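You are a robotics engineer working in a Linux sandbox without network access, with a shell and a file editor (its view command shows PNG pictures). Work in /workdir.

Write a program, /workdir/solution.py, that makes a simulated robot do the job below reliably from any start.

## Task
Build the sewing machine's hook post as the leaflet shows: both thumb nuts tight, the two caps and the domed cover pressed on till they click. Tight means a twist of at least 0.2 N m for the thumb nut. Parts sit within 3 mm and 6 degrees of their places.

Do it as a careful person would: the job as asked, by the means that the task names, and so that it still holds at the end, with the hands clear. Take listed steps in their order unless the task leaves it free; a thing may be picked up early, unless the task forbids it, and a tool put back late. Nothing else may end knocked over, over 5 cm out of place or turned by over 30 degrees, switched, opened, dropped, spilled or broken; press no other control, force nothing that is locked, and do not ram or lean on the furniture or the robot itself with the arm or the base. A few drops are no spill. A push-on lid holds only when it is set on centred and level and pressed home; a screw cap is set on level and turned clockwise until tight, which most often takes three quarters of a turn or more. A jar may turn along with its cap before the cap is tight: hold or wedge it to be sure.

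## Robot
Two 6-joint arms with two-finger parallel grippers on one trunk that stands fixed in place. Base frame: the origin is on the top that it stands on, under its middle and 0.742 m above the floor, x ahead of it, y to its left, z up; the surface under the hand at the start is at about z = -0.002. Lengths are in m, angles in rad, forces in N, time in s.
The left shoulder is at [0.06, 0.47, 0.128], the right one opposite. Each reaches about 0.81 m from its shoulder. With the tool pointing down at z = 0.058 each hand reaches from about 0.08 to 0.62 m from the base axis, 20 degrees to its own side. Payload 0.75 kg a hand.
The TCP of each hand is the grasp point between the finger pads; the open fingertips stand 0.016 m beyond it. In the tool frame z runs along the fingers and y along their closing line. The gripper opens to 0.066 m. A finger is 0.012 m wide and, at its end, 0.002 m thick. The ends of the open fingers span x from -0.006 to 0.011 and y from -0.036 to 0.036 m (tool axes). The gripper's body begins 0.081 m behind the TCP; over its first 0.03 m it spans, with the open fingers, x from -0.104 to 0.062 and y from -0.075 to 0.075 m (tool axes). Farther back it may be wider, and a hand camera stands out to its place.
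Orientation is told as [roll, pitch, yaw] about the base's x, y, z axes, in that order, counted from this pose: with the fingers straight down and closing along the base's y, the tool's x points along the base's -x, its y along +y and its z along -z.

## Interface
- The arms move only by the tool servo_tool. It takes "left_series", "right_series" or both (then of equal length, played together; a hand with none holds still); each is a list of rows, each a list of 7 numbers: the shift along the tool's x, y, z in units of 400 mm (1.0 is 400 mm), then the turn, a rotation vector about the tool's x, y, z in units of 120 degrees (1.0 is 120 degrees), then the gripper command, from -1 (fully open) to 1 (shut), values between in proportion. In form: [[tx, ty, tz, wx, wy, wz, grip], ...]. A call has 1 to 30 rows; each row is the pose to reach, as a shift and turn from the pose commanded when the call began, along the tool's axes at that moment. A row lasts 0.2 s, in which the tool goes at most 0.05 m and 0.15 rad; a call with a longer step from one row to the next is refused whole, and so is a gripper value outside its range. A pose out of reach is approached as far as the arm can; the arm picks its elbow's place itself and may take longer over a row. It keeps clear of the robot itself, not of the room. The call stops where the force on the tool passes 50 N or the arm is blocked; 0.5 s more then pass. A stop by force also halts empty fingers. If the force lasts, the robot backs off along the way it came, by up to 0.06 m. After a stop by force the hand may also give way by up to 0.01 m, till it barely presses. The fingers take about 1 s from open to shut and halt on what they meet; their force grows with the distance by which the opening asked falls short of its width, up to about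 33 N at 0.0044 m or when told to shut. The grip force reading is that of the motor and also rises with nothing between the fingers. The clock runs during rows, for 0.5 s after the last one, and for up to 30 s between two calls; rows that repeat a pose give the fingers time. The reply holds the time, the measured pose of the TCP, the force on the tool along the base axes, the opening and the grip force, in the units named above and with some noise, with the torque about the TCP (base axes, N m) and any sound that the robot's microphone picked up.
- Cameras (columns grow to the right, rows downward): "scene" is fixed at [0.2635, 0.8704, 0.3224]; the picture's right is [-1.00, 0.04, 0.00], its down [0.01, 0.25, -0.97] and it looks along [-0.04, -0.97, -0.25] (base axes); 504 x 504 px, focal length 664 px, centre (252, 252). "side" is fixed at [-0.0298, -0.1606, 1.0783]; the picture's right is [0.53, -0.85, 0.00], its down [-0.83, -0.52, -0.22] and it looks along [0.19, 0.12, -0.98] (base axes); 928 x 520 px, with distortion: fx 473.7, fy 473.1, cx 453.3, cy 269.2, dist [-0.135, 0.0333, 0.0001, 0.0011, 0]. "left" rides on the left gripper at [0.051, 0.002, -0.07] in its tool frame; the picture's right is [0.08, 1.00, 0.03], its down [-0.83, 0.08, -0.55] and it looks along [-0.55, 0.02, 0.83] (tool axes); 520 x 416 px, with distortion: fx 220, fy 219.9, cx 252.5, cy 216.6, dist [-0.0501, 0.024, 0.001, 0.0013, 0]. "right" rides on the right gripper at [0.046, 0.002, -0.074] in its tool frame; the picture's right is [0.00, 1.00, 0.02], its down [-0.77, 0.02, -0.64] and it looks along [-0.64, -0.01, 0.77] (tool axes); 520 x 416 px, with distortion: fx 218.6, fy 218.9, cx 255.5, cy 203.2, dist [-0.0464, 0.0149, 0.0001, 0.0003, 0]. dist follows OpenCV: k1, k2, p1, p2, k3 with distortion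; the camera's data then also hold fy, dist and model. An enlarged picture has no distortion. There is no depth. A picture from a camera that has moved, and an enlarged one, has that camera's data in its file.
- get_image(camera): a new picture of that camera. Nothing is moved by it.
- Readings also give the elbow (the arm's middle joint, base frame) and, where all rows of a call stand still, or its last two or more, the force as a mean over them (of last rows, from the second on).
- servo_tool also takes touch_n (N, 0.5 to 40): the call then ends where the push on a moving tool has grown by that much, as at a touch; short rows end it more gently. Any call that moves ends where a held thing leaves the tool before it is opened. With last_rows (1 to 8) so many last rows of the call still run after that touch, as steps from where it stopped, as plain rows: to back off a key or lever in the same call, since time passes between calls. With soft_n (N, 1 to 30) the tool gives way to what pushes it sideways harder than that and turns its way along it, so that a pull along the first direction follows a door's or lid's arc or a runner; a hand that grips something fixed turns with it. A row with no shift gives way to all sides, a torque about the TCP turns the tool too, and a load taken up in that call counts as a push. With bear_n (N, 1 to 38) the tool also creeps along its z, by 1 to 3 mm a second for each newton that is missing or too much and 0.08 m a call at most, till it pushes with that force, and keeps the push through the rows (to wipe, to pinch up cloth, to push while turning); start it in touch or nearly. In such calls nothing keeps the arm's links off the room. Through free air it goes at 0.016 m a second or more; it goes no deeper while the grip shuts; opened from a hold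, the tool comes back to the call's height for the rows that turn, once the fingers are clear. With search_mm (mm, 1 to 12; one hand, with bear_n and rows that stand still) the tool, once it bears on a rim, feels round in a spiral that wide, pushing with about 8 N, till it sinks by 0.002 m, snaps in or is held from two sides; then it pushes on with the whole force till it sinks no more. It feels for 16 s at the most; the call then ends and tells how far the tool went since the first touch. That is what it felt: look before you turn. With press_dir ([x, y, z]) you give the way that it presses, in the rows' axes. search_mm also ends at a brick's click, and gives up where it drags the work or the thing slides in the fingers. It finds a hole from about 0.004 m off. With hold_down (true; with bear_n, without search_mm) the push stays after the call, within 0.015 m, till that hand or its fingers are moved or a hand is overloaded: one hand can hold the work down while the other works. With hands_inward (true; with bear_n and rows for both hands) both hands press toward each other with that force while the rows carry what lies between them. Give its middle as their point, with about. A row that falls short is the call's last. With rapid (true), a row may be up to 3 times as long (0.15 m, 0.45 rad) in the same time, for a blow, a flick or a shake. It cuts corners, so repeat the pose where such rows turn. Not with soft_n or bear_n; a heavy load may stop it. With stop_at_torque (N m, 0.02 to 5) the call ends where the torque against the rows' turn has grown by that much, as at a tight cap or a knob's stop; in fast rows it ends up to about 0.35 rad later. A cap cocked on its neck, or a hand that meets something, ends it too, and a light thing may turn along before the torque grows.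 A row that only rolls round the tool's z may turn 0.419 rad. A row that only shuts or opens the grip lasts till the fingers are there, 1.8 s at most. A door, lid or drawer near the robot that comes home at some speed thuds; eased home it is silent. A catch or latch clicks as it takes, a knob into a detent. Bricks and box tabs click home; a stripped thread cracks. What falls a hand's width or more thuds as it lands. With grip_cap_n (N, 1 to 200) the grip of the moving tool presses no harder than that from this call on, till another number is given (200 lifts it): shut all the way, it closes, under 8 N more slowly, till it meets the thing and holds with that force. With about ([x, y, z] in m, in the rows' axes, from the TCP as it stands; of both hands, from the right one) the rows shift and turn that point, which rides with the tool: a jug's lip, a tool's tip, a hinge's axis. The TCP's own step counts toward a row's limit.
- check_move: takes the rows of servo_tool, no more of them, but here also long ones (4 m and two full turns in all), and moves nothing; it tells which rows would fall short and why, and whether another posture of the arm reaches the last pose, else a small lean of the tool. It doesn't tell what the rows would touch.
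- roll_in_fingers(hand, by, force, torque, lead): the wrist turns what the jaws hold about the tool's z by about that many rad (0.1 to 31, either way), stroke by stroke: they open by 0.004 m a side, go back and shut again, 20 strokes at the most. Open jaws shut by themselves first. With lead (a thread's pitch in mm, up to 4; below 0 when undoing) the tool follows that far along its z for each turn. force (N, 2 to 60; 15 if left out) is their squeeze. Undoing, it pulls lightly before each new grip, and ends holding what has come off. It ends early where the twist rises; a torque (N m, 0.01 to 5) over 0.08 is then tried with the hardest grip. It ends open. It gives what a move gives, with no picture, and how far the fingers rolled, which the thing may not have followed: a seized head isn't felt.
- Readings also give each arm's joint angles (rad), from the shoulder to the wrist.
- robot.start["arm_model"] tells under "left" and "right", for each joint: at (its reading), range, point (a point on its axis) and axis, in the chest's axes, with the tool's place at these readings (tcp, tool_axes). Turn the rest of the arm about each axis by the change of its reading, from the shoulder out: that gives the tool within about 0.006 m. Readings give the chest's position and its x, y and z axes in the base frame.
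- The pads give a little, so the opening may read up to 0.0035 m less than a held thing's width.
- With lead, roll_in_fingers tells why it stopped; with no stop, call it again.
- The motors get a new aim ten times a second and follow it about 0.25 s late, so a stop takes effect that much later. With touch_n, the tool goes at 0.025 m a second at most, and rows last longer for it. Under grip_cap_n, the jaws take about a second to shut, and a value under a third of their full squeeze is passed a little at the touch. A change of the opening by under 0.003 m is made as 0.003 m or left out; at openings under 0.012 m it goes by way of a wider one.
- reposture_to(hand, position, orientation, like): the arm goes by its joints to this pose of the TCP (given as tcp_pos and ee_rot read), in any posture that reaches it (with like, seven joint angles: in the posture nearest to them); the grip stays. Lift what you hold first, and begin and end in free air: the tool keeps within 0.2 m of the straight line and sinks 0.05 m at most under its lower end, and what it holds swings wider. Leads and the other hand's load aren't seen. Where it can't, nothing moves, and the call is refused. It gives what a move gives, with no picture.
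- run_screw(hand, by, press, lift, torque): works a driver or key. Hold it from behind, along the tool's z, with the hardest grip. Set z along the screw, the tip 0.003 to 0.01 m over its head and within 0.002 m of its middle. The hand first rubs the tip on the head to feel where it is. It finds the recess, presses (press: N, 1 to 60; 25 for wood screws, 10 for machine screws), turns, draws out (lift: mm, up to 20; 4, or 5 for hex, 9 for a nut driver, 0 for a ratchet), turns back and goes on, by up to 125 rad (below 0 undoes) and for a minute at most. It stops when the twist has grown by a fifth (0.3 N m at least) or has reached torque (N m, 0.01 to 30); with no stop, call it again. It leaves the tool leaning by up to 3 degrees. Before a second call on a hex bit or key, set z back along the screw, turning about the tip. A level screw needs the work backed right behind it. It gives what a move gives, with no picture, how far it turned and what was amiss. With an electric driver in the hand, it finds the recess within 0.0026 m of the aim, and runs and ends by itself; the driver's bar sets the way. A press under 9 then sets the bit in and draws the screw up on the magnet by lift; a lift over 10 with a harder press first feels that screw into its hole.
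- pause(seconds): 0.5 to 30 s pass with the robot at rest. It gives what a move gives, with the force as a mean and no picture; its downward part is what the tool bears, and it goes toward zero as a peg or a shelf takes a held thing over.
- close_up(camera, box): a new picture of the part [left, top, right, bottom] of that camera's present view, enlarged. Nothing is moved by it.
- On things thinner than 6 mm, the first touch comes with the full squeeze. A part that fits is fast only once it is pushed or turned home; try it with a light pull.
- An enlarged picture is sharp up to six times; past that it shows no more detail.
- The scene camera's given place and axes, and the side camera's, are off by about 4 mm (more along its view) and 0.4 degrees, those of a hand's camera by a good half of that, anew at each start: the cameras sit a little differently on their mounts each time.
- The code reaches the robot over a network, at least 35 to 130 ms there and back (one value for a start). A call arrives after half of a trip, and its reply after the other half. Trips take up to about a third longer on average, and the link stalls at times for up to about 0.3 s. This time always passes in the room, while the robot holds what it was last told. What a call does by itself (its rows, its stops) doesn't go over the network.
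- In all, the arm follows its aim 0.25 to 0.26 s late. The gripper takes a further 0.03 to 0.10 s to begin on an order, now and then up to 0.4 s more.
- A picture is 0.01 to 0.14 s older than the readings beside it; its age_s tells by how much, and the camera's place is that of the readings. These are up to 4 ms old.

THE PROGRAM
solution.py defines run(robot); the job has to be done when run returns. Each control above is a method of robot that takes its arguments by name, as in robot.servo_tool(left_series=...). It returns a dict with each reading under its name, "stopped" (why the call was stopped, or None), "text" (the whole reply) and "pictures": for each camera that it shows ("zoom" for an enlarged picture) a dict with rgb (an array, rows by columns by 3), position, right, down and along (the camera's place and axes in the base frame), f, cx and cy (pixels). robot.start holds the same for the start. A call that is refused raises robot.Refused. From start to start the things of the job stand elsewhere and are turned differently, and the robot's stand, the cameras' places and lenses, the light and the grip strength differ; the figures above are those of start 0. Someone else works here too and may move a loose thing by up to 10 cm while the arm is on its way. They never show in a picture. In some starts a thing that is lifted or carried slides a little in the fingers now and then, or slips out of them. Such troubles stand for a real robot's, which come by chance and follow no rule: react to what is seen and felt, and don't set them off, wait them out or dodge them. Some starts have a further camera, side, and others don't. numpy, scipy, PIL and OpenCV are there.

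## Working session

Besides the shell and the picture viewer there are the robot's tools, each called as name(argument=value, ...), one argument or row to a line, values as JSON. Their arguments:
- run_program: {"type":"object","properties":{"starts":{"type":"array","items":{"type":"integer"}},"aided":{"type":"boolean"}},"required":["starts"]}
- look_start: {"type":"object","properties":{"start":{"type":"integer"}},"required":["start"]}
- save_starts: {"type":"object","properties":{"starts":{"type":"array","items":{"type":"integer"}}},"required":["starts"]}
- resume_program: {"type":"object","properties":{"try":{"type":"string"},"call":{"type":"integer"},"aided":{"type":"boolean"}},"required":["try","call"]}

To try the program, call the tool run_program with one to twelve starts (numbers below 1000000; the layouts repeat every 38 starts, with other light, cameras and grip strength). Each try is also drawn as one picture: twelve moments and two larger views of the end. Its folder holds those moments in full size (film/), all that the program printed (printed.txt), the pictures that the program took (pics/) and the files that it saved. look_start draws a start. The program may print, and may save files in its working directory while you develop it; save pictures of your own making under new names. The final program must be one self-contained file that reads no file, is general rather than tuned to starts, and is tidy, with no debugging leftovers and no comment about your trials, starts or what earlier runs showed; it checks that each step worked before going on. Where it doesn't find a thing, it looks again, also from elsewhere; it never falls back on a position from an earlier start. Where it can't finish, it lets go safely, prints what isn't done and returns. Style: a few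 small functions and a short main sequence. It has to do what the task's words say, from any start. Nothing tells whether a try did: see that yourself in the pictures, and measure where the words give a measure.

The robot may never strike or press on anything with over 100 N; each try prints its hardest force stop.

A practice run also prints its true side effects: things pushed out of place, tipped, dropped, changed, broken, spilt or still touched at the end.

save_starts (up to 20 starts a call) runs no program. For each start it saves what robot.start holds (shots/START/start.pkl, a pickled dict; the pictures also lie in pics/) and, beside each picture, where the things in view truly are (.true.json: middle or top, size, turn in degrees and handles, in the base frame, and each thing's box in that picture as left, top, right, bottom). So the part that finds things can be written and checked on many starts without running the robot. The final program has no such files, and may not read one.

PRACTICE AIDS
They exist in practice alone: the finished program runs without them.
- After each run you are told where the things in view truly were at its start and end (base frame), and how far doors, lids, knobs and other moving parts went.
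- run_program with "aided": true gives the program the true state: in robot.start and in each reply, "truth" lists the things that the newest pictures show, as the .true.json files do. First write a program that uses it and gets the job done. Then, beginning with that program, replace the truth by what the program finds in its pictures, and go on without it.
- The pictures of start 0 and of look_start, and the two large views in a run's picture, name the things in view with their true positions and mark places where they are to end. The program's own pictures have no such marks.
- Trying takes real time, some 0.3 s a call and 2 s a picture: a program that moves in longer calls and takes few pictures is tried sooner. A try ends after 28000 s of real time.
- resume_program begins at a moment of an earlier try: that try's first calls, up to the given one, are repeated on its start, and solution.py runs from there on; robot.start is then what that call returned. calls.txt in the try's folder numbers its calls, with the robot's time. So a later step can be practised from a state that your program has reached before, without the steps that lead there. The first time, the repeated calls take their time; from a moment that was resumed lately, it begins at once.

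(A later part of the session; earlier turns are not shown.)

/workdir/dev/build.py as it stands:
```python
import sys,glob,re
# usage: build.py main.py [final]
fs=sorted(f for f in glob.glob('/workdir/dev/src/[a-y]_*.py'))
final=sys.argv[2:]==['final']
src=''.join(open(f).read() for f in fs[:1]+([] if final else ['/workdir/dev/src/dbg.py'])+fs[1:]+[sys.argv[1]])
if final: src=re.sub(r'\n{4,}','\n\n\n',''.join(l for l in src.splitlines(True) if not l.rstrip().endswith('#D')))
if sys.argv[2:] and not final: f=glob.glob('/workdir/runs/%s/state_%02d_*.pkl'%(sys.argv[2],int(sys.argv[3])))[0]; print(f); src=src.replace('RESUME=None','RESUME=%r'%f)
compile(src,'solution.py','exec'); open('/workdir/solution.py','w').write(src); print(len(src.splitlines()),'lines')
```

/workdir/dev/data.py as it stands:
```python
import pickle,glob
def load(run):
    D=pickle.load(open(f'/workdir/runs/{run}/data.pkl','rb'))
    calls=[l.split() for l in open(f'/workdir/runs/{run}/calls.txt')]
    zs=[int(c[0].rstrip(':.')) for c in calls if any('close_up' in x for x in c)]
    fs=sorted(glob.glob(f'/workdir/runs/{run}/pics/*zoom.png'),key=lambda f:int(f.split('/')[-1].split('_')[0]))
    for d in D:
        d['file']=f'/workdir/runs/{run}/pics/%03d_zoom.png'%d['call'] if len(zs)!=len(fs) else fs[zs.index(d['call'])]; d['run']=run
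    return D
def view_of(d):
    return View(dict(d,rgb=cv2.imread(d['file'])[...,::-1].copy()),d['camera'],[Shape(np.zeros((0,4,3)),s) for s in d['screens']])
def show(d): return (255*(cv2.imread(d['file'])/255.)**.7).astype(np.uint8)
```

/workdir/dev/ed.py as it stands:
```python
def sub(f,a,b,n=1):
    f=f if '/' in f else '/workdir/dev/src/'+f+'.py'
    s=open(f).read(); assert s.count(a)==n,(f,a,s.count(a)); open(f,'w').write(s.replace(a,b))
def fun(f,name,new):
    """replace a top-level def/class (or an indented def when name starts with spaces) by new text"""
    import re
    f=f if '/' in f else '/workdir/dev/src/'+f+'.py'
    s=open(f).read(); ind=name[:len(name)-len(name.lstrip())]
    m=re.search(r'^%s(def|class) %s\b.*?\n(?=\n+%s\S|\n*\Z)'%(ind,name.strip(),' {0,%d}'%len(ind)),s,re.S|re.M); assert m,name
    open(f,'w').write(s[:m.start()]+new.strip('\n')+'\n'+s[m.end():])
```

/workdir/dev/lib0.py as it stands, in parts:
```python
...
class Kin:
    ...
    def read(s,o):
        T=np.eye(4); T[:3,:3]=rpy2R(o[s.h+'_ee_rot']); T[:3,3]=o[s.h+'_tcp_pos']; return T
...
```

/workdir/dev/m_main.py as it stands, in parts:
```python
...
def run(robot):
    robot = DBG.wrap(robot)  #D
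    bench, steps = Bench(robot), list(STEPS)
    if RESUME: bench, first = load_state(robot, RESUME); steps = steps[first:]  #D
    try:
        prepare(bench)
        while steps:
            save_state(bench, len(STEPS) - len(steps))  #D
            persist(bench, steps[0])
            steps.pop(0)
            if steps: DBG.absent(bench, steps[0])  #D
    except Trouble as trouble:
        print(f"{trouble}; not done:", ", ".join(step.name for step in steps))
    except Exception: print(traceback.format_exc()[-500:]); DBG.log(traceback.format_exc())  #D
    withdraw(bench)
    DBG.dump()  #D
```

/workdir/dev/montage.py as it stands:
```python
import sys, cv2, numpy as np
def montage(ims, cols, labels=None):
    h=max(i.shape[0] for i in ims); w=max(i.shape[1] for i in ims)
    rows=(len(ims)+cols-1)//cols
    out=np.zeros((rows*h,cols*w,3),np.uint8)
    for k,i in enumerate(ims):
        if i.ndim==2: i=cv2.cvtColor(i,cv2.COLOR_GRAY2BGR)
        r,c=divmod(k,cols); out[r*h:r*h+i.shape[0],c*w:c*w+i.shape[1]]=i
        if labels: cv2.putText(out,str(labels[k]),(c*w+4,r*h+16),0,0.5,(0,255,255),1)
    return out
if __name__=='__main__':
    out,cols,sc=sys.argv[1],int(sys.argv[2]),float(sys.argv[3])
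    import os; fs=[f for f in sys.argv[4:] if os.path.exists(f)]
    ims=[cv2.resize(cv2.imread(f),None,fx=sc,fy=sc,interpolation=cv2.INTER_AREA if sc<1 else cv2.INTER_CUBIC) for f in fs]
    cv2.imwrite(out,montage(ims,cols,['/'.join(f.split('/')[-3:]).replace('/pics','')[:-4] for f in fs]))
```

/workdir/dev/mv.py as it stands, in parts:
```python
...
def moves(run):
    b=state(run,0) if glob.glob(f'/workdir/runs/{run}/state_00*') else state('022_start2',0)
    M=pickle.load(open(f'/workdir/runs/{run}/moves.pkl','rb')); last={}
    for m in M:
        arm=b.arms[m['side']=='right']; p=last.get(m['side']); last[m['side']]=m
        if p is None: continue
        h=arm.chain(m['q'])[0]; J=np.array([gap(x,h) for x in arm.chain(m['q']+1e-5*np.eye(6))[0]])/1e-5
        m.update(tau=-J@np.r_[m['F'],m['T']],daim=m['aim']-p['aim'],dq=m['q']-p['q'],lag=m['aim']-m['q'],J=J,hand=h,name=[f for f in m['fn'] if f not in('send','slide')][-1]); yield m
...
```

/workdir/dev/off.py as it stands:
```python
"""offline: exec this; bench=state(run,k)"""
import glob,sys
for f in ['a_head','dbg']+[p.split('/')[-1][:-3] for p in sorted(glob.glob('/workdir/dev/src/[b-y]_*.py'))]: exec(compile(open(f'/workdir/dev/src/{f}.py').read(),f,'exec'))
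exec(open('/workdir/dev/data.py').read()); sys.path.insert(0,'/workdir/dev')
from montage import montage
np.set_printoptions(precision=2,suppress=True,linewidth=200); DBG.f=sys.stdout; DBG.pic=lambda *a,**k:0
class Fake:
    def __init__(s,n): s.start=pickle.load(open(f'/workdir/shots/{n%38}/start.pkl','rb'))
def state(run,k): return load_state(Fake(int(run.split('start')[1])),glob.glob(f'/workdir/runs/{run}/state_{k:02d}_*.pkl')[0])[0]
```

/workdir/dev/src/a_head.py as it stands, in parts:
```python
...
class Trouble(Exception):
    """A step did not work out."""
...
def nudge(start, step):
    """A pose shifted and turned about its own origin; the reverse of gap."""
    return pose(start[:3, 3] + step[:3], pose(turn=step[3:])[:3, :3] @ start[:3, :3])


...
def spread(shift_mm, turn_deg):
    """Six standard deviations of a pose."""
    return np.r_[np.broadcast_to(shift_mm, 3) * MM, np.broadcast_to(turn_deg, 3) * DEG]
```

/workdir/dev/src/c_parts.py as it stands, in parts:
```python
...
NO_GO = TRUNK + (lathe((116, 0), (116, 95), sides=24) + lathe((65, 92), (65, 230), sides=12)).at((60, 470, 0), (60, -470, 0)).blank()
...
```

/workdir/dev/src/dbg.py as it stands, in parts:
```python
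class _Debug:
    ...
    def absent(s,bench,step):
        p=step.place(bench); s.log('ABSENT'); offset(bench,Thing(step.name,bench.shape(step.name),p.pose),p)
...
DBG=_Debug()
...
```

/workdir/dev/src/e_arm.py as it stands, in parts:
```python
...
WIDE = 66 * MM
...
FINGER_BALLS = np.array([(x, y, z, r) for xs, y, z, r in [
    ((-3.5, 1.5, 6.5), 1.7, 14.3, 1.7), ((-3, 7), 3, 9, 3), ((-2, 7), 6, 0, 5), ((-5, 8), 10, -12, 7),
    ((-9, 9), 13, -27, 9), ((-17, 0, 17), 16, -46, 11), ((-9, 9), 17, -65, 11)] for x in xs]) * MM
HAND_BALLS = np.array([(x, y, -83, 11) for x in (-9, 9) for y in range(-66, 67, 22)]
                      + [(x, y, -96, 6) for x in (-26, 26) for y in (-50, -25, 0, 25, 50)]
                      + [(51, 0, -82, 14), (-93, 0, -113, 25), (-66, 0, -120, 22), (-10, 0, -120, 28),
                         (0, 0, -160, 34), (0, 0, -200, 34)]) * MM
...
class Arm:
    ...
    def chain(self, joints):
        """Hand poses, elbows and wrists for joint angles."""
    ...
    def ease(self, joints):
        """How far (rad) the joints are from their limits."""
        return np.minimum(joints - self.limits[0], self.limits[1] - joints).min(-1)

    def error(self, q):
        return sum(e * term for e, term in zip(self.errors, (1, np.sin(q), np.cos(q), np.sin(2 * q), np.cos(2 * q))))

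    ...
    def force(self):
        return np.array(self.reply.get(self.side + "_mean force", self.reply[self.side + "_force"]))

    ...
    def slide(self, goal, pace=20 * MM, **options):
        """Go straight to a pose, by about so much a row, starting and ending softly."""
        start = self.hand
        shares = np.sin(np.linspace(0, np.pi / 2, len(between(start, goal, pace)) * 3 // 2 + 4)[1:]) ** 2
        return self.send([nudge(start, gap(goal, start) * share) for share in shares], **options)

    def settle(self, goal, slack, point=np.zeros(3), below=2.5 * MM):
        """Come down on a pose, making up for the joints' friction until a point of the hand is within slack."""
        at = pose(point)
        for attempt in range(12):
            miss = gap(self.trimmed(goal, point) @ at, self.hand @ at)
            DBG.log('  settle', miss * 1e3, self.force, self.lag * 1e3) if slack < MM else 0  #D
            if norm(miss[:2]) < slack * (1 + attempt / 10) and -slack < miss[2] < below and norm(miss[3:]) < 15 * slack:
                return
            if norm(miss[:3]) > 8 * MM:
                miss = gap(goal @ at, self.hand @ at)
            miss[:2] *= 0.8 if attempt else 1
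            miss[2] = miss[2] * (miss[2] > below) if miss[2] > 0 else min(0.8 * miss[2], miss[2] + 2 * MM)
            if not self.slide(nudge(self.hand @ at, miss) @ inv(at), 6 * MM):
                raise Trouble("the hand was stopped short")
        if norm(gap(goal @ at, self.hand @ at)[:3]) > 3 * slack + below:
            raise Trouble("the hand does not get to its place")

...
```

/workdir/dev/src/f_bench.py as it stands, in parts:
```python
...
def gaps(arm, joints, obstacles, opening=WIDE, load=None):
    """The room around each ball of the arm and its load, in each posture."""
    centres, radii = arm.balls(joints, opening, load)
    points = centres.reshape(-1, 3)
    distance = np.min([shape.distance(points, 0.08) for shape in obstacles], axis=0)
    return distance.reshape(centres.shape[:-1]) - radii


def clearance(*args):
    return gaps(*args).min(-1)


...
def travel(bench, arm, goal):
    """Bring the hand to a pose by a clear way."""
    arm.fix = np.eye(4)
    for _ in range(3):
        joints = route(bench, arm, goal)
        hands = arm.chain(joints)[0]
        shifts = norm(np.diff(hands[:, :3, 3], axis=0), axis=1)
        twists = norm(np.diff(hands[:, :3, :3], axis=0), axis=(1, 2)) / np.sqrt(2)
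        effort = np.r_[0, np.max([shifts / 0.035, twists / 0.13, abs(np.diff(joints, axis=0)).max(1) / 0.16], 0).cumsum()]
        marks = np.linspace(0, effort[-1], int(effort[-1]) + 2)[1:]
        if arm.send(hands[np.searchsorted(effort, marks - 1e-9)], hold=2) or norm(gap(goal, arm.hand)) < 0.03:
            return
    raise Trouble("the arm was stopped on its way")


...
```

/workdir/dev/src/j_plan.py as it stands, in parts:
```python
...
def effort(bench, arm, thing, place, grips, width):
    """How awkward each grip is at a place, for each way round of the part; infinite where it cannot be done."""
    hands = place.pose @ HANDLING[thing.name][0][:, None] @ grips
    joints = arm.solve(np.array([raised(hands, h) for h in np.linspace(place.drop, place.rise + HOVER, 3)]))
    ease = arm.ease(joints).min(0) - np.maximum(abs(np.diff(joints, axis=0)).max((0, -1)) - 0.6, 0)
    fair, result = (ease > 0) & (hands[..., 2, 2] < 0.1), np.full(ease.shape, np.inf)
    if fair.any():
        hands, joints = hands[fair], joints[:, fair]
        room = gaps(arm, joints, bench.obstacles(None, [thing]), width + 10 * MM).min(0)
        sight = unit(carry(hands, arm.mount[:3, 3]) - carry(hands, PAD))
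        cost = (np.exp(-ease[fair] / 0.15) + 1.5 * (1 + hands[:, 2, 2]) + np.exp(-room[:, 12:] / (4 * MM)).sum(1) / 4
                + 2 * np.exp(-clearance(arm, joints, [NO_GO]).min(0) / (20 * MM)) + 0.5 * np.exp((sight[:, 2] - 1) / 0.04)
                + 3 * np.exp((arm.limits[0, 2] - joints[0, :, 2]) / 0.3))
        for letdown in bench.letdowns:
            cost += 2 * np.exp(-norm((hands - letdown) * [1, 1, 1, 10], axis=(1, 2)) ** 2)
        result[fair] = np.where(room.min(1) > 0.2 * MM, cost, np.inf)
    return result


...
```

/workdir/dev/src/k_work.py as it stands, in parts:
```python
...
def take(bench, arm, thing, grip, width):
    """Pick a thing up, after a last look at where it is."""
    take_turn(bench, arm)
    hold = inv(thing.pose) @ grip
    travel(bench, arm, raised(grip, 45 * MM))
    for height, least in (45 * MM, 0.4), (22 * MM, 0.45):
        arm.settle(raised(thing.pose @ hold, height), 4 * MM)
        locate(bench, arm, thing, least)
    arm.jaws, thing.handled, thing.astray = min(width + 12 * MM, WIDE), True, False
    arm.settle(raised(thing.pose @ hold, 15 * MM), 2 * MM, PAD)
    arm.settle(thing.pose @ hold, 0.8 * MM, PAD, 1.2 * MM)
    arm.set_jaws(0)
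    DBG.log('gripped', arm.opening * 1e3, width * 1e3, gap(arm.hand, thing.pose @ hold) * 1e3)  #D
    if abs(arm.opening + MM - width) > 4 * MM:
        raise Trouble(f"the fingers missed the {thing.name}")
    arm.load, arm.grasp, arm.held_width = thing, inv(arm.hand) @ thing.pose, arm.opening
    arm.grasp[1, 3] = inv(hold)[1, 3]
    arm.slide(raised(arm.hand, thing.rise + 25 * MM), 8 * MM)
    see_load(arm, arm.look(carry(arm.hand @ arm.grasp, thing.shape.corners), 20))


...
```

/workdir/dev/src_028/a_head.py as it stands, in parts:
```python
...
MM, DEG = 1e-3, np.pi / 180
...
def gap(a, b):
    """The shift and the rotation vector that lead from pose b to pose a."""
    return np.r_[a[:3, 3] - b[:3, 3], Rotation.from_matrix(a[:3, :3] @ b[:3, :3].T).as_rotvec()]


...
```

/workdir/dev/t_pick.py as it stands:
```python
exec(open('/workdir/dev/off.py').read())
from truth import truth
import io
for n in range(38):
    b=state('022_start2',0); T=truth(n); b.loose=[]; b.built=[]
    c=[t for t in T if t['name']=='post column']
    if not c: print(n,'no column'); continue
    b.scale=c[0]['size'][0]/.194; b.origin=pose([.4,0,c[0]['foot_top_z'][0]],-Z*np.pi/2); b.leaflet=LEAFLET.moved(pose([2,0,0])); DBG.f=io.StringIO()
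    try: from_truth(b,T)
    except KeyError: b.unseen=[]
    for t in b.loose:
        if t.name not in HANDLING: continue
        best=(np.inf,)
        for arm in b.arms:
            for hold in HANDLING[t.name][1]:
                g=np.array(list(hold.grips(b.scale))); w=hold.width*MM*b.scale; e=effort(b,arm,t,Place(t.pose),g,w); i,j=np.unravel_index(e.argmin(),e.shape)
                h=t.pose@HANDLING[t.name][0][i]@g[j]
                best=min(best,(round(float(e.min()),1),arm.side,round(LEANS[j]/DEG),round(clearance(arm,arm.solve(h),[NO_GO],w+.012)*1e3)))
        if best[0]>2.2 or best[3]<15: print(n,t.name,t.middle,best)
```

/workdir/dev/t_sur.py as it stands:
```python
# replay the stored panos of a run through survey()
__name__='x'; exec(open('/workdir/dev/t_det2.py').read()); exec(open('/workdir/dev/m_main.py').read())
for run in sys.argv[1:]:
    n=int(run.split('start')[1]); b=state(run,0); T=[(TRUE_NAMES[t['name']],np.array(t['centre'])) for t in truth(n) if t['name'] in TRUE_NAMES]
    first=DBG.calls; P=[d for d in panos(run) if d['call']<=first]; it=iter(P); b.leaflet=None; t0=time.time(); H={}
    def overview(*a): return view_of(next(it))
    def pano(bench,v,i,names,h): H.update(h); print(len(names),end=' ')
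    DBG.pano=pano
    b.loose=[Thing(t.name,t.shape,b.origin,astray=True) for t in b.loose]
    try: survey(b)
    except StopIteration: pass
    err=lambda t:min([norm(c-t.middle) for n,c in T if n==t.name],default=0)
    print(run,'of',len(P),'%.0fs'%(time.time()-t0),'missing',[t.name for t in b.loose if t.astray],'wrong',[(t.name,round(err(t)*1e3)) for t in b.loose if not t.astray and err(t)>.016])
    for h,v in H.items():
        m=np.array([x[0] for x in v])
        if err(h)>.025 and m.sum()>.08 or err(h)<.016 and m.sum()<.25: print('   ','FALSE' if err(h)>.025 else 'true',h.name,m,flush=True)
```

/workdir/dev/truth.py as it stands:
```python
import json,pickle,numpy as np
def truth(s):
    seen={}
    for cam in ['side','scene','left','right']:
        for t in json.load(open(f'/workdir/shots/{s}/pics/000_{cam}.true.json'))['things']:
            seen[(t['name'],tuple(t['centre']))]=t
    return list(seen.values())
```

```bash
cd /workdir && grep -a '^\[994' runs/030_start15/log.txt | head -1 | cut -c120-500; python3 - <<'E'
exec(open('/workdir/dev/off.py').read())
M=pickle.load(open('/workdir/runs/030_start15/moves.pkl','rb')); b=state('030_start15',8); a=b.arms[0]
for m in M:
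    if 978<=m['call']<=996 and m['side']=='left':
        q=m['q']+a.error(m['q']); h=a.chain(q)[0]; G=[(t.name,round(g.min()*1e3),g.argmin().item()) for t in b.known for g in [gaps(a,q,[t.body],.035)] if g.min()<.012]; print(m['call'],q,h[:3,3]*1e3,m['F'],G)
print(len(FINGER_BALLS)*2,len(HAND_BALLS),h[:3,:3])
E
ls runs/030_start15/v09[89]*
```

```text
hardest at 54 N stopped in row 6 (left hand): the force on the tool passed its limit at 54 N (the readings are from after the stop); the commanded pose is now the measured one
978 [-1.15 -0.73  1.09  0.28  0.75 -0.54] [336.56 -62.65  51.88] [ 2.6 -5.6 -3.6] []
979 [-1.15 -0.74  1.09  0.28  0.74 -0.55] [337.9  -64.53  56.69] [  4.4 -12.1  -1.2] []
981 [-1.15 -0.74  1.12  0.28  0.69 -0.54] [336.99 -66.77  51.54] [ 1.3 -4.8  1.8] []
982 [-1.15 -0.72  1.13  0.29  0.68 -0.55] [335.51 -64.49  39.42] [-1.8  5.4  3.5] [('nut', 12, 26)]
983 [-1.15 -0.72  1.13  0.29  0.68 -0.55] [335.93 -65.76  38.52] [-3.   6.7  8. ] [('nut', 12, 26)]
984 [-1.15 -0.71  1.12  0.29  0.68 -0.56] [336.44 -66.96  37.83] [-4.2  6.6  9.1] [('nut', 12, 26)]
985 [-1.15 -0.71  1.12  0.29  0.68 -0.56] [336.44 -67.06  37.73] [-3.4  2.2 12.8] [('nut', 12, 26)]
986 [-1.16 -0.71  1.12  0.3   0.68 -0.55] [336.2  -66.66  37.18] [-0.2 -3.3 13.3] [('nut', 12, 26)]
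987 [-1.15 -0.71  1.11  0.28  0.69 -0.53] [335.71 -66.3   36.71] [-2.8 -1.1 13.6] [('nut', 11, 26)]
988 [-1.16 -0.71  1.11  0.29  0.69 -0.54] [335.77 -66.19  36.45] [ 1.  -6.3 15.9] [('nut', 11, 26)]
990 [-1.13 -0.71  1.11  0.29  0.69 -0.58] [348.85 -59.3   34.91] [ 0.6 -2.2 21.9] [('nut', 3, 26)]
991 [-1.14 -0.71  1.12  0.3   0.66 -0.58] [346.98 -61.82  33.25] [ 3.8 -5.1 23. ] [('nut', 1, 26)]
992 [-1.14 -0.71  1.13  0.29  0.67 -0.54] [345.08 -61.35  32.27] [ 3.   0.5 25.4] [('nut', 1, 26)]
993 [-1.14 -0.7   1.12  0.29  0.67 -0.54] [343.78 -62.26  31.27] [ 5.4 -4.4 28.1] [('nut', 2, 26)]
994 [-1.15 -0.68  1.13  0.29  0.69 -0.6 ] [336.87 -58.46  14.66] [-2.5  3.7  0.1] [('plate', 1, 16), ('column', 3, 20), ('nut', 1, 26), ('bearing', 2, 5)]
32 30 [[-0.65  0.67  0.35]
 [ 0.59  0.74 -0.32]
 [-0.47 -0.01 -0.88]]
runs/030_start15/v0980_pre.jpg
runs/030_start15/v0989_pre.jpg
runs/030_start15/v0995_trouble_scene.jpg
runs/030_start15/v0996_trouble_side.jpg
```

```bash
cd /workdir && python3 - <<'E'
exec(open('/workdir/dev/off.py').read())
M=pickle.load(open('/workdir/runs/030_start15/moves.pkl','rb')); b=state('030_start15',8); a=b.arms[0]
for m in M:
    if m['call'] in (981,982,985,988,993) and m['side']=='left':
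        q=m['q']+a.error(m['q']); h=a.chain(q)[0]; G=[(t.name,round(g.min()*1e3),g.argmin().item()) for t in b.known for g in [gaps(a,q,[t.body],WIDE)] if g.min()<.012]; print(m['call'],h[:3,3]*1e3,G)
E
```

```text
981 [336.99 -66.77  51.54] [('nut', 11, 20)]
982 [335.51 -64.49  39.42] [('nut', 3, 20)]
985 [336.44 -67.06  37.73] [('plate', 11, 12), ('nut', 4, 20)]
988 [335.77 -66.19  36.45] [('plate', 10, 12), ('nut', 4, 20)]
993 [343.78 -62.26  31.27] [('plate', 7, 12), ('column', 9, 16), ('nut', 0, 26)]
```

```bash
cd /workdir && python3 - <<'E'
exec(open('dev/ed.py').read())
sub('k_work','''    hold = inv(thing.pose) @ grip
''','''    hold, arm.jaws = inv(thing.pose) @ grip, min(width + 12 * MM, WIDE)
''')
sub('k_work','arm.jaws, thing.handled, thing.astray = min(width + 12 * MM, WIDE), True, False','thing.handled, thing.astray = True, False')
sub('e_arm','''            if not self.slide(nudge(self.hand @ at, miss) @ inv(at), 6 * MM):
                raise Trouble("the hand was stopped short")
''','''            self.slide(nudge(self.hand @ at, miss) @ inv(at), 6 * MM)
            if self.reply["stopped"] or self.force[2] > 18 and miss[2] < 0:
                break
''')
sub('f_bench','or norm(gap(goal, arm.hand)) < 0.03:','or norm(gap(goal, arm.hand) / spread(25, 8)) < 1:')
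sub('j_plan','''        cost = (np.exp(-ease[fair] / 0.15) + 1.5 * (1 + hands[:, 2, 2]) + np.exp(-room[:, 12:] / (4 * MM)).sum(1) / 4
                + 2 * np.exp(-clearance(arm, joints, [NO_GO]).min(0) / (20 * MM)) + 0.5 * np.exp((sight[:, 2] - 1) / 0.04)
''','''        from_trunk = clearance(arm, joints - arm.error(joints), [NO_GO]).min(0)
        cost = (np.exp(-ease[fair] / 0.15) + 1.5 * (1 + hands[:, 2, 2]) + np.exp(-room[:, 12:] / (4 * MM)).sum(1) / 1.5
                + 3 * np.exp(-from_trunk / (12 * MM)) + 0.5 * np.exp((sight[:, 2] - 1) / 0.04)
''')
s=open('dev/m_main.py').read().replace('            if steps: DBG.absent(bench, steps[0])  #D\n',''); open('dev/m_main.py','w').write(s)
E
dev/qs CHECK '030_*'; python3 dev/t_pick.py
```

```text
bearing              n= 23 q [0.68 0.82 0.85 0.9 ] xy 0.8 z [ 0.4 10.2 13.3]
bearing ABSENT       n=  7 q [0.26 0.28 0.38 0.49] xy 1.6 z [-2.6 -0.7  1.2]
bobbin               n=  7 q [0.75 0.76 0.78 0.84] xy 1.9 z [-1.9 -0.7 -0.2]
bobbin ABSENT        n=  7 q [0.37 0.49 0.65 0.71] xy 1.1 z [-5.5 -4.2  2.3]
bobbin cap           n=  6 q [0.77 0.78 0.8  0.85] xy 0.3 z [0.4 1.2 2. ]
bobbin cap ABSENT    n=  7 q [0.23 0.23 0.28 0.41] xy 0.6 z [-3.2  0.4  1.5]
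bush                 n= 16 q [0.68 0.72 0.77 0.82] xy 0.9 z [-0.2  0.2  1.1]
bush ABSENT          n=  8 q [0.06 0.1  0.15 0.23] xy 0.3 z [-5.8  0.8  3.7]
column               n=  8 q [0.69 0.69 0.74 0.79] xy 1.6 z [-2.  -1.1 -0.5]
column ABSENT        n=  8 q [0.13 0.13 0.18 0.28] xy 0.6 z [-11.1  -0.8   2.5]
dome ABSENT          n=  6 q [0.16 0.17 0.2  0.26] xy 0.3 z [-4.4  1.   2.5]
head plate           n=  7 q [0.68 0.68 0.72 0.82] xy 1.1 z [-0.9 -0.5 -0. ]
head plate ABSENT    n=  7 q [0.   0.15 0.28 0.51] xy 0.5 z [-3.1  0.   0. ]
hook                 n=  7 q [0.68 0.71 0.76 0.82] xy 1.0 z [-0.5 -0.1  0.4]
hook ABSENT          n=  7 q [0.16 0.17 0.21 0.27] xy 1.3 z [-5.8 -3.3  1.6]
long shaft           n=  8 q [0.64 0.64 0.73 0.88] xy 0.6 z [0.5 1.  1.8]
long shaft ABSENT    n=  8 q [0.12 0.14 0.18 0.28] xy 0.6 z [-7.3  0.9  2.9]
needle cap ABSENT    n=  6 q [0.24 0.28 0.35 0.41] xy 0.9 z [-4.7 -3.2  0.8]
nut                  n=115 q [0.52 0.56 0.64 0.9 ] xy 1.6 z [0.3 3.7 8.8]
nut ABSENT           n= 15 q [0.   0.   0.   0.13] xy 0.2 z [-1.1  0.   0. ]
short shaft          n=  8 q [0.62 0.63 0.71 0.84] xy 1.0 z [-1.6 -0.7  0.5]
short shaft ABSENT   n=  8 q [0.1  0.11 0.17 0.29] xy 1.2 z [-4.3 -0.6  2. ]
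wheel                n=  6 q [0.7  0.7  0.71 0.75] xy 1.6 z [-0.5  0.3  0.7]
wheel ABSENT         n=  6 q [0.16 0.17 0.22 0.84] xy 0.9 z [-2.1 -0.2  3.9]
0 bearing [ 0.17 -0.34  0.  ] (2.5, 'right', 0, 8)
8 bush [0.1  0.34 0.01] (1.4, 'left', 45, 11)
18 nut [0.02 0.34 0.01] (1.3, 'left', 45, 13)
19 head plate [ 0.2  -0.4   0.01] (4.1, 'right', 45, 10)
21 needle cap [0.   0.34 0.  ] (1.7, 'left', 30, 12)
32 hook [-0.02  0.36  0.01] (1.6, 'left', 45, 11)
```

```bash
cd /workdir
python3 dev/build.py dev/m_main.py
```

```text
1760 lines
```

run_program(
  starts=[4,6,13,20,0,8,19,10,12,14],
  aided=true,
)

```text
start 4: the program ran to its end; ended at 1296 s after 957 calls; force stops 0; side effects: none; picture: runs/031_start4/film.png
truly, at the start (base frame, m): flanged bush middle [0.358, 0.288, 0.008], turned -118.0 degrees; short feed shaft middle [0.306, 0.22, 0.073], turned 4.0 degrees; flanged bush middle [0.337, -0.256, 0.008], turned 6.0 degrees; long hook shaft middle [0.289, 0.304, 0.083], turned 137.0 degrees; post column middle [0.452, -0.351, 0.056], turned -173.0 degrees; head plate middle [-0.052, -0.194, 0.01], turned -26.0 degrees; ball bearing middle [0.351, -0.127, -0.002], turned -151.0 degrees; rotary hook middle [0.14, -0.05, 0.008], turned -180.0 degrees; green bobbin middle [0.037, 0.072, 0.0], turned 92.0 degrees; feed wheel middle [0.22, 0.128, 0.014], turned -88.0 degrees; thumb nut middle [0.161, 0.035, 0.007], turned 54.0 degrees; thumb nut middle [0.408, -0.034, 0.007], turned 64.0 degrees; bobbin cap middle [0.192, -0.215, -0.001], turned -74.0 degrees; needle plate cap middle [0.407, -0.146, 0.002], turned -161.0 degrees; domed cover middle [0.115, -0.206, 0.016], turned -145.0 degrees; leaflet middle [0.524, 0.032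, 0.12], turned -80.0 degrees
truly, at the end (base frame, m): short feed shaft middle [0.248, -0.029, 0.081], turned -52.0 degrees; long hook shaft middle [0.256, -0.069, 0.091], turned 57.0 degrees; post column middle [0.252, -0.05, 0.086], turned -81.0 degrees; head plate middle [-0.052, -0.194, 0.01], turned -26.0 degrees; ball bearing middle [0.351, -0.127, -0.002], turned -151.0 degrees; rotary hook middle [0.14, -0.05, 0.008], turned -180.0 degrees; green bobbin middle [0.037, 0.072, 0.0], turned 92.0 degrees; feed wheel middle [0.228, 0.13, 0.014], turned -82.0 degrees; thumb nut middle [0.187, 0.166, 0.007], turned 134.0 degrees; thumb nut middle [0.266, -0.136, 0.046], turned 25.0 degrees; bobbin cap middle [0.192, -0.215, -0.001], turned -74.0 degrees; needle plate cap middle [0.407, -0.146, 0.002], turned -161.0 degrees; domed cover middle [0.115, -0.206, 0.016], turned -145.0 degrees; shaft block middle [0.297, 0.262, 0.01], turned -79.0 degrees; slotted block middle [0.226, 0.13, 0.002], turned -82.0 degrees
the nut has slipped out of the fingers
not found: nut
the nut could not be fitted; not done: nut, head plate, bearing, hook, bobbin, bobbin cap, wheel, needle cap, dome

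start 6: the program ran to its end; ended at 198 s after 128 calls; force stops 0; side effects: none; picture: runs/031_start6/film.png
truly, at the start (base frame, m): flanged bush middle [0.198, 0.105, 0.005], turned -167.0 degrees; short feed shaft middle [0.417, -0.274, 0.065], turned -140.0 degrees; flanged bush middle [0.179, -0.016, 0.005], turned -178.0 degrees; long hook shaft middle [0.339, -0.269, 0.074], turned 166.0 degrees; post column middle [0.366, 0.26, 0.049], turned -98.0 degrees; head plate middle [0.174, -0.283, 0.007], turned 22.0 degrees; ball bearing middle [0.361, -0.128, -0.005], turned 24.0 degrees; rotary hook middle [0.096, -0.291, 0.005], turned -53.0 degrees; green bobbin middle [0.245, 0.52, -0.003], turned -177.0 degrees; feed wheel middle [0.183, 0.267, 0.01], turned 78.0 degrees; thumb nut middle [0.27, 0.428, 0.004], turned 33.0 degrees; thumb nut middle [0.064, 0.213, 0.004], turned 55.0 degrees; bobbin cap middle [0.323, -0.011, -0.004], turned 150.0 degrees; needle plate cap middle [-0.047, -0.095, -0.001], turned -116.0 degrees; domed cover middle [0.113, -0.008, 0.013], turned -26.0 degrees; leaflet middle [0.529, 0.088, 0.13], turned -92.0 degrees
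truly, at the end (base frame, m): flanged bush middle [0.198, 0.105, 0.005], turned -167.0 degrees; short feed shaft middle [0.417, -0.274, 0.065], turned -140.0 degrees; flanged bush middle [0.179, -0.016, 0.005], turned -178.0 degrees; long hook shaft middle [0.339, -0.269, 0.074], turned 166.0 degrees; post column middle [0.366, 0.26, 0.049], turned -98.0 degrees; head plate middle [0.174, -0.283, 0.007], turned 22.0 degrees; ball bearing middle [0.361, -0.128, -0.005], turned 24.0 degrees; rotary hook middle [0.096, -0.291, 0.005], turned -53.0 degrees; green bobbin middle [0.245, 0.52, -0.003], turned -177.0 degrees; feed wheel middle [0.183, 0.267, 0.01], turned 78.0 degrees; thumb nut middle [0.27, 0.428, 0.004], turned 33.0 degrees; thumb nut middle [0.064, 0.213, 0.004], turned 55.0 degrees; bobbin cap middle [0.323, -0.011, -0.004], turned 150.0 degrees; needle plate cap middle [-0.047, -0.095, -0.001], turned -116.0 degrees; domed cover middle [0.113, -0.008, 0.013], turned -26.0 degrees; slotted block middle [0.185, 0.266, -0.001], turned -102.0 degrees
the arm was stopped on its way; not done: bush, bush, long shaft, short shaft, column, nut, nut, head plate, bearing, hook, bobbin, bobbin cap, wheel, needle cap, dome
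the arm was stopped on its way

start 13: the program ran to its end; ended at 2181 s after 1244 calls; force stops 1, the hardest at 50 N; side effects: none; picture: runs/031_start13/film.png
truly, at the start (base frame, m): flanged bush middle [0.417, 0.436, 0.008], turned 38.0 degrees; short feed shaft middle [0.512, -0.333, 0.07], turned -53.0 degrees; flanged bush middle [0.092, 0.08, 0.008], turned 21.0 degrees; long hook shaft middle [0.432, -0.311, 0.079], turned -98.0 degrees; post column middle [0.348, 0.305, 0.053], turned -92.0 degrees; head plate middle [0.222, 0.287, 0.009], turned 105.0 degrees; ball bearing middle [0.17, -0.179, -0.003], turned -73.0 degrees; rotary hook middle [0.244, -0.15, 0.008], turned -139.0 degrees; green bobbin middle [0.103, -0.256, -0.001], turned 13.0 degrees; feed wheel middle [0.376, -0.128, 0.013], turned 18.0 degrees; thumb nut middle [0.334, 0.036, 0.007], turned -23.0 degrees; thumb nut middle [0.412, 0.361, 0.007], turned 58.0 degrees; bobbin cap middle [0.193, 0.141, -0.002], turned -20.0 degrees; needle plate cap middle [0.196, -0.264, 0.001], turned -106.0 degrees; domed cover middle [0.019, -0.255, 0.015], turned 58.0 degrees; slotted block middle [0.377, -0.13, 0.001], turned -162.0 degrees
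truly, at the end (base frame, m): post column middle [0.272, 0.069, 0.082], turned -86.0 degrees; head plate middle [0.271, 0.068, 0.15], turned -86.0 degrees; feed wheel middle [0.27, 0.091, 0.168], turned 93.0 degrees; thumb nut middle [0.277, -0.016, 0.044], turned 78.0 degrees; thumb nut middle [0.266, 0.152, 0.044], turned 4.0 degrees; needle plate cap middle [0.27, 0.091, 0.173], turned 94.0 degrees; domed cover middle [0.273, 0.049, 0.178], turned -71.0 degrees; shaft block middle [0.465, -0.325, 0.009], turned 165.0 degrees
the hand does not get to its place

start 20: the program ran to its end; ended at 2090 s after 1176 calls; force stops 0; side effects: none; picture: runs/031_start20/film.png
truly, at the start (base frame, m): flanged bush middle [0.211, -0.226, 0.007], turned -10.0 degrees; short feed shaft middle [0.413, 0.286, 0.064], turned -38.0 degrees; flanged bush middle [0.252, 0.14, 0.007], turned 111.0 degrees; long hook shaft middle [0.412, 0.211, 0.073], turned 98.0 degrees; post column middle [0.423, -0.195, 0.048], turned 86.0 degrees; head plate middle [0.13, -0.325, 0.008], turned 7.0 degrees; ball bearing middle [0.275, -0.261, -0.002], turned -52.0 degrees; rotary hook middle [0.334, 0.362, 0.007], turned -19.0 degrees; green bobbin middle [0.147, 0.235, 0.0], turned -35.0 degrees; feed wheel middle [0.185, -0.067, 0.012], turned 35.0 degrees; thumb nut middle [0.172, 0.065, 0.006], turned 18.0 degrees; thumb nut middle [0.07, 0.106, 0.006], turned -111.0 degrees; bobbin cap middle [0.271, -0.56, -0.001], turned -69.0 degrees; needle plate cap middle [0.192, -0.391, 0.001], turned -139.0 degrees; domed cover middle [0.419, -0.015, 0.014], turned -59.0 degrees; shaft block middle [0.413, 0.249, 0.008], turned -91.0 degrees
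truly, at the end (base frame, m): post column middle [0.305, -0.047, 0.075], turned 89.0 degrees; head plate middle [0.306, -0.047, 0.137], turned -91.0 degrees; rotary hook middle [0.305, -0.065, 0.158], turned 3.0 degrees; feed wheel middle [0.307, -0.026, 0.153], turned 89.0 degrees; thumb nut middle [0.304, -0.124, 0.04], turned 148.0 degrees; thumb nut middle [0.307, 0.031, 0.04], turned -25.0 degrees; needle plate cap middle [0.306, -0.026, 0.158], turned 89.0 degrees; domed cover middle [0.305, -0.065, 0.163], turned -91.0 degrees; shaft block middle [0.41, 0.251, 0.008], turned -90.0 degrees
the nut is not where it was

start 0: the program ran to its end; ended at 1950 s after 1153 calls; force stops 1, the hardest at 50 N; side effects: none; picture: runs/031_start0/film.png
truly, at the start (base frame, m): flanged bush middle [0.319, 0.371, 0.012], turned -135.0 degrees; short feed shaft middle [0.317, 0.261, 0.077], turned -124.0 degrees; flanged bush middle [0.316, -0.022, 0.012], turned -38.0 degrees; long hook shaft middle [0.339, 0.179, 0.086], turned -115.0 degrees; post column middle [0.214, -0.253, 0.059], turned 119.0 degrees; head plate middle [0.034, -0.309, 0.014], turned 133.0 degrees; ball bearing middle [0.166, -0.337, 0.001], turned 112.0 degrees; rotary hook middle [0.25, 0.337, 0.012], turned 116.0 degrees; green bobbin middle [0.096, -0.176, 0.004], turned -76.0 degrees; feed wheel middle [0.367, -0.179, 0.018], turned 24.0 degrees; thumb nut middle [0.313, 0.049, 0.011], turned -97.0 degrees; thumb nut middle [0.194, -0.116, 0.011], turned 141.0 degrees; bobbin cap middle [0.217, -0.387, 0.003], turned 130.0 degrees; needle plate cap middle [0.202, 0.131, 0.005], turned -174.0 degrees; domed cover middle [0.1, 0.12, 0.02], turned 92.0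 degrees; leaflet middle [0.526, 0.011, 0.124], turned -77.0 degrees
truly, at the end (base frame, m): flanged bush middle [0.245, -0.01, 0.023], turned 97.0 degrees; short feed shaft middle [0.245, -0.01, 0.084], turned 153.0 degrees; flanged bush middle [0.252, -0.049, 0.023], turned 60.0 degrees; long hook shaft middle [0.252, -0.05, 0.094], turned -169.0 degrees; post column middle [0.248, -0.029, 0.089], turned 100.0 degrees; head plate middle [0.248, -0.029, 0.16], turned -80.0 degrees; rotary hook middle [0.251, -0.05, 0.183], turned 167.0 degrees; feed wheel middle [0.245, -0.006, 0.178], turned 100.0 degrees; thumb nut middle [0.233, 0.056, 0.049], turned -38.0 degrees; thumb nut middle [0.264, -0.116, 0.049], turned -112.0 degrees; needle plate cap middle [0.244, -0.006, 0.184], turned -80.0 degrees; domed cover middle [0.252, -0.049, 0.189], turned 86.0 degrees; shaft block middle [0.326, 0.224, 0.014], turned -74.0 degrees; slotted block middle [0.363, -0.184, 0.005], turned -156.0 degrees

start 8: the program ran to its end; ended at 1883 s after 1120 calls; force stops 0; side effects: none; picture: runs/031_start8/film.png
truly, at the start (base frame, m): flanged bush middle [0.103, 0.344, 0.012], turned -138.0 degrees; short feed shaft middle [0.394, -0.469, 0.077], turned -104.0 degrees; flanged bush middle [0.348, -0.032, 0.012], turned -117.0 degrees; long hook shaft middle [0.386, -0.384, 0.087], turned -154.0 degrees; post column middle [0.36, 0.23, 0.059], turned 109.0 degrees; head plate middle [0.119, -0.231, 0.014], turned 2.0 degrees; ball bearing middle [0.274, -0.411, 0.002], turned -133.0 degrees; rotary hook middle [0.336, -0.115, 0.012], turned -105.0 degrees; green bobbin middle [0.126, -0.059, 0.004], turned 32.0 degrees; feed wheel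 middle [0.259, 0.134, 0.018], turned 97.0 degrees; thumb nut middle [0.178, -0.305, 0.011], turned -16.0 degrees; thumb nut middle [0.076, 0.202, 0.011], turned 86.0 degrees; bobbin cap middle [0.199, -0.086, 0.003], turned -94.0 degrees; needle plate cap middle [0.295, -0.367, 0.006], turned -8.0 degrees; domed cover middle [0.276, -0.279, 0.02], turned 64.0 degrees; shaft block middle [0.39, -0.427, 0.014], turned 96.0 degrees
truly, at the end (base frame, m): post column middle [0.269, -0.067, 0.089], turned 92.0 degrees; head plate middle [0.27, -0.068, 0.16], turned -88.0 degrees; feed wheel middle [0.269, -0.045, 0.178], turned -88.0 degrees; thumb nut middle [0.272, -0.155, 0.05], turned 117.0 degrees; thumb nut middle [0.267, 0.02, 0.05], turned 131.0 degrees; needle plate cap middle [0.269, -0.044, 0.184], turned 91.0 degrees; domed cover middle [0.27, -0.088, 0.189], turned -88.0 degrees; shaft block middle [0.389, -0.427, 0.014], turned 95.0 degrees; slotted block middle [0.259, 0.14, 0.005], turned -83.0 degrees
the nut is not where it was

start 19: the program ran to its end; ended at 2192 s after 1338 calls; force stops 0; side effects: none; picture: runs/031_start19/film.png
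truly, at the start (base frame, m): flanged bush middle [0.441, 0.029, 0.013], turned 57.0 degrees; short feed shaft middle [0.403, -0.42, 0.076], turned -27.0 degrees; flanged bush middle [0.228, 0.304, 0.013], turned 92.0 degrees; long hook shaft middle [0.479, -0.454, 0.086], turned 147.0 degrees; post column middle [0.431, 0.223, 0.059], turned 100.0 degrees; head plate middle [0.196, -0.399, 0.015], turned -95.0 degrees; ball bearing middle [0.19, 0.05, 0.003], turned -51.0 degrees; rotary hook middle [0.068, 0.183, 0.013], turned 50.0 degrees; green bobbin middle [0.18, -0.096, 0.005], turned 175.0 degrees; feed wheel middle [0.362, 0.189, 0.019], turned 105.0 degrees; thumb nut middle [0.253, 0.131, 0.012], turned 0.0 degrees; thumb nut middle [0.291, 0.313, 0.012], turned -164.0 degrees; bobbin cap middle [0.299, 0.442, 0.004], turned -137.0 degrees; needle plate cap middle [0.348, -0.304, 0.007], turned 34.0 degrees; domed cover middle [0.38, -0.22, 0.021], turned 82.0 degrees; slotted block middle [0.364, 0.189, 0.007], turned -77.0 degrees
truly, at the end (base frame, m): flanged bush middle [0.326, -0.002, 0.024], turned -28.0 degrees; post column middle [0.323, -0.021, 0.088], turned 80.0 degrees; head plate middle [0.323, -0.02, 0.158], turned -100.0 degrees; ball bearing middle [0.319, -0.04, 0.163], turned -70.0 degrees; feed wheel middle [0.328, 0.002, 0.176], turned -100.0 degrees; thumb nut middle [0.308, -0.105, 0.05], turned 1.0 degrees; thumb nut middle [0.337, 0.063, 0.05], turned 2.0 degrees; bobbin cap middle [0.319, -0.04, 0.194], turned 72.0 degrees; needle plate cap middle [0.327, 0.002, 0.181], turned 80.0 degrees; domed cover middle [0.319, -0.04, 0.186], turned -86.0 degrees; shaft block middle [0.439, -0.437, 0.015], turned -23.0 degrees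; slotted block middle [0.361, 0.194, 0.007], turned -75.0 degrees

start 10: the program ran to its end; ended at 2048 s after 1220 calls; force stops 1, the hardest at 53 N; side effects: none; picture: runs/031_start10/film.png
truly, at the start (base frame, m): flanged bush middle [0.232, 0.108, 0.009], turned -165.0 degrees; short feed shaft middle [0.447, 0.243, 0.07], turned -102.0 degrees; flanged bush middle [0.167, 0.146, 0.009], turned 135.0 degrees; long hook shaft middle [0.472, 0.319, 0.08], turned -96.0 degrees; post column middle [0.461, -0.315, 0.054], turned 152.0 degrees; head plate middle [0.134, -0.083, 0.011], turned -104.0 degrees; ball bearing middle [0.413, 0.028, -0.001], turned -87.0 degrees; rotary hook middle [0.074, -0.127, 0.009], turned 124.0 degrees; green bobbin middle [0.319, -0.199, 0.001], turned -140.0 degrees; feed wheel middle [0.445, 0.14, 0.015], turned -72.0 degrees; thumb nut middle [0.469, -0.023, 0.008], turned 40.0 degrees; thumb nut middle [0.218, 0.254, 0.008], turned 32.0 degrees; bobbin cap middle [0.16, -0.297, 0.0], turned -166.0 degrees; needle plate cap middle [0.099, 0.246, 0.003], turned -96.0 degrees; domed cover middle [0.231, -0.242, 0.017], turned -28.0 degrees; slotted block middle [0.447, 0.141, 0.003], turned -68.0 degrees
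truly, at the end (base frame, m): flanged bush middle [0.333, -0.012, 0.02], turned 117.0 degrees; short feed shaft middle [0.332, 0.026, 0.077], turned -151.0 degrees; post column middle [0.333, 0.007, 0.082], turned -89.0 degrees; head plate middle [0.332, 0.007, 0.149], turned -89.0 degrees; feed wheel middle [0.331, 0.028, 0.166], turned -89.0 degrees; thumb nut middle [0.335, -0.075, 0.045], turned 158.0 degrees; thumb nut middle [0.331, 0.09, 0.045], turned -51.0 degrees; needle plate cap middle [0.332, 0.029, 0.171], turned -89.0 degrees; domed cover middle [0.332, -0.012, 0.176], turned -101.0 degrees; shaft block middle [0.459, 0.282, 0.011], turned -108.0 degrees

start 12: the program ran to its end; ended at 1791 s after 1038 calls; force stops 0; side effects: none; picture: runs/031_start12/film.png
truly, at the start (base frame, m): flanged bush middle [0.232, 0.214, 0.006], turned 2.0 degrees; short feed shaft middle [0.456, 0.188, 0.071], turned -26.0 degrees; flanged bush middle [0.41, -0.044, 0.006], turned -167.0 degrees; long hook shaft middle [0.471, 0.272, 0.081], turned 87.0 degrees; post column middle [0.376, -0.201, 0.053], turned 59.0 degrees; head plate middle [0.139, 0.053, 0.008], turned -62.0 degrees; ball bearing middle [0.175, -0.193, -0.005], turned 77.0 degrees; rotary hook middle [0.451, 0.117, 0.006], turned -80.0 degrees; green bobbin middle [0.193, -0.036, -0.002], turned -17.0 degrees; feed wheel middle [0.34, 0.279, 0.012], turned -79.0 degrees; thumb nut middle [0.247, 0.161, 0.005], turned -119.0 degrees; thumb nut middle [0.256, 0.315, 0.005], turned -50.0 degrees; bobbin cap middle [0.067, -0.281, -0.003], turned 90.0 degrees; needle plate cap middle [0.079, 0.273, -0.001], turned 88.0 degrees; domed cover middle [0.195, -0.308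, 0.014], turned -64.0 degrees; slotted block middle [0.343, 0.279, -0.001], turned -83.0 degrees
truly, at the end (base frame, m): flanged bush middle [0.337, 0.061, 0.017], turned 73.0 degrees; short feed shaft middle [0.338, 0.061, 0.078], turned -71.0 degrees; flanged bush middle [0.333, 0.021, 0.017], turned -98.0 degrees; long hook shaft middle [0.333, 0.021, 0.088], turned 97.0 degrees; post column middle [0.335, 0.041, 0.083], turned 84.0 degrees; head plate middle [0.335, 0.041, 0.154], turned -96.0 degrees; rotary hook middle [0.333, 0.021, 0.177], turned -35.0 degrees; green bobbin middle [0.333, 0.021, 0.18], turned -44.0 degrees; feed wheel middle [0.337, 0.065, 0.172], turned -97.0 degrees; thumb nut middle [0.326, -0.046, 0.043], turned -145.0 degrees; thumb nut middle [0.345, 0.128, 0.043], turned -60.0 degrees; needle plate cap middle [0.338, 0.065, 0.178], turned -96.0 degrees; domed cover middle [0.333, 0.021, 0.183], turned -67.0 degrees; slotted block middle [0.338, 0.283, -0.001], turned -79.0 degrees; shaft block middle [0.462, 0.231, 0.008], turned -100.0 degrees

start 14: the program ran to its end; ended at 2066 s after 1391 calls; force stops 0; side effects: none; picture: runs/031_start14/film.png
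truly, at the start (base frame, m): flanged bush middle [0.367, 0.463, 0.01], turned 48.0 degrees; short feed shaft middle [0.429, 0.177, 0.07], turned -122.0 degrees; flanged bush middle [0.116, 0.072, 0.01], turned 20.0 degrees; long hook shaft middle [0.414, 0.254, 0.079], turned 149.0 degrees; post column middle [0.449, -0.287, 0.053], turned -19.0 degrees; head plate middle [0.262, -0.155, 0.012], turned -69.0 degrees; ball bearing middle [0.467, -0.044, 0.001], turned 47.0 degrees; rotary hook middle [0.4, -0.034, 0.01], turned -11.0 degrees; green bobbin middle [0.363, 0.408, 0.003], turned 173.0 degrees; feed wheel middle [0.292, 0.26, 0.016], turned -71.0 degrees; thumb nut middle [0.221, 0.076, 0.009], turned -171.0 degrees; thumb nut middle [0.074, 0.243, 0.009], turned 22.0 degrees; bobbin cap middle [0.281, -0.043, 0.002], turned -71.0 degrees; needle plate cap middle [0.402, -0.142, 0.004], turned 41.0 degrees; domed cover middle [0.171, -0.109, 0.018], turned -124.0 degrees; slotted block middle [0.294, 0.26, 0.004], turned -74.0 degrees
truly, at the end (base frame, m): post column middle [0.332, 0.048, 0.081], turned 94.0 degrees; head plate middle [0.331, 0.048, 0.146], turned -86.0 degrees; ball bearing middle [0.333, 0.029, 0.15], turned 36.0 degrees; rotary hook middle [0.334, 0.033, 0.17], turned 72.0 degrees; green bobbin middle [0.334, 0.035, 0.172], turned 49.0 degrees; feed wheel middle [0.292, 0.26, 0.016], turned -71.0 degrees; thumb nut middle [0.338, -0.031, 0.045], turned 99.0 degrees; thumb nut middle [0.325, 0.129, 0.045], turned 47.0 degrees; bobbin cap middle [0.281, -0.043, 0.002], turned -71.0 degrees; needle plate cap middle [0.402, -0.142, 0.004], turned 41.0 degrees; domed cover middle [0.171, -0.109, 0.018], turned -124.0 degrees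; slotted block middle [0.294, 0.26, 0.004], turned -74.0 degrees; shaft block middle [0.421, 0.216, 0.012], turned -79.0 degrees
the nut is not where it was
the bobbin is not in its place
the bobbin seems to lie where no hand can take it
not found: bobbin
the bobbin could not be fitted; not done: bobbin, bobbin cap, wheel, needle cap, dome
```

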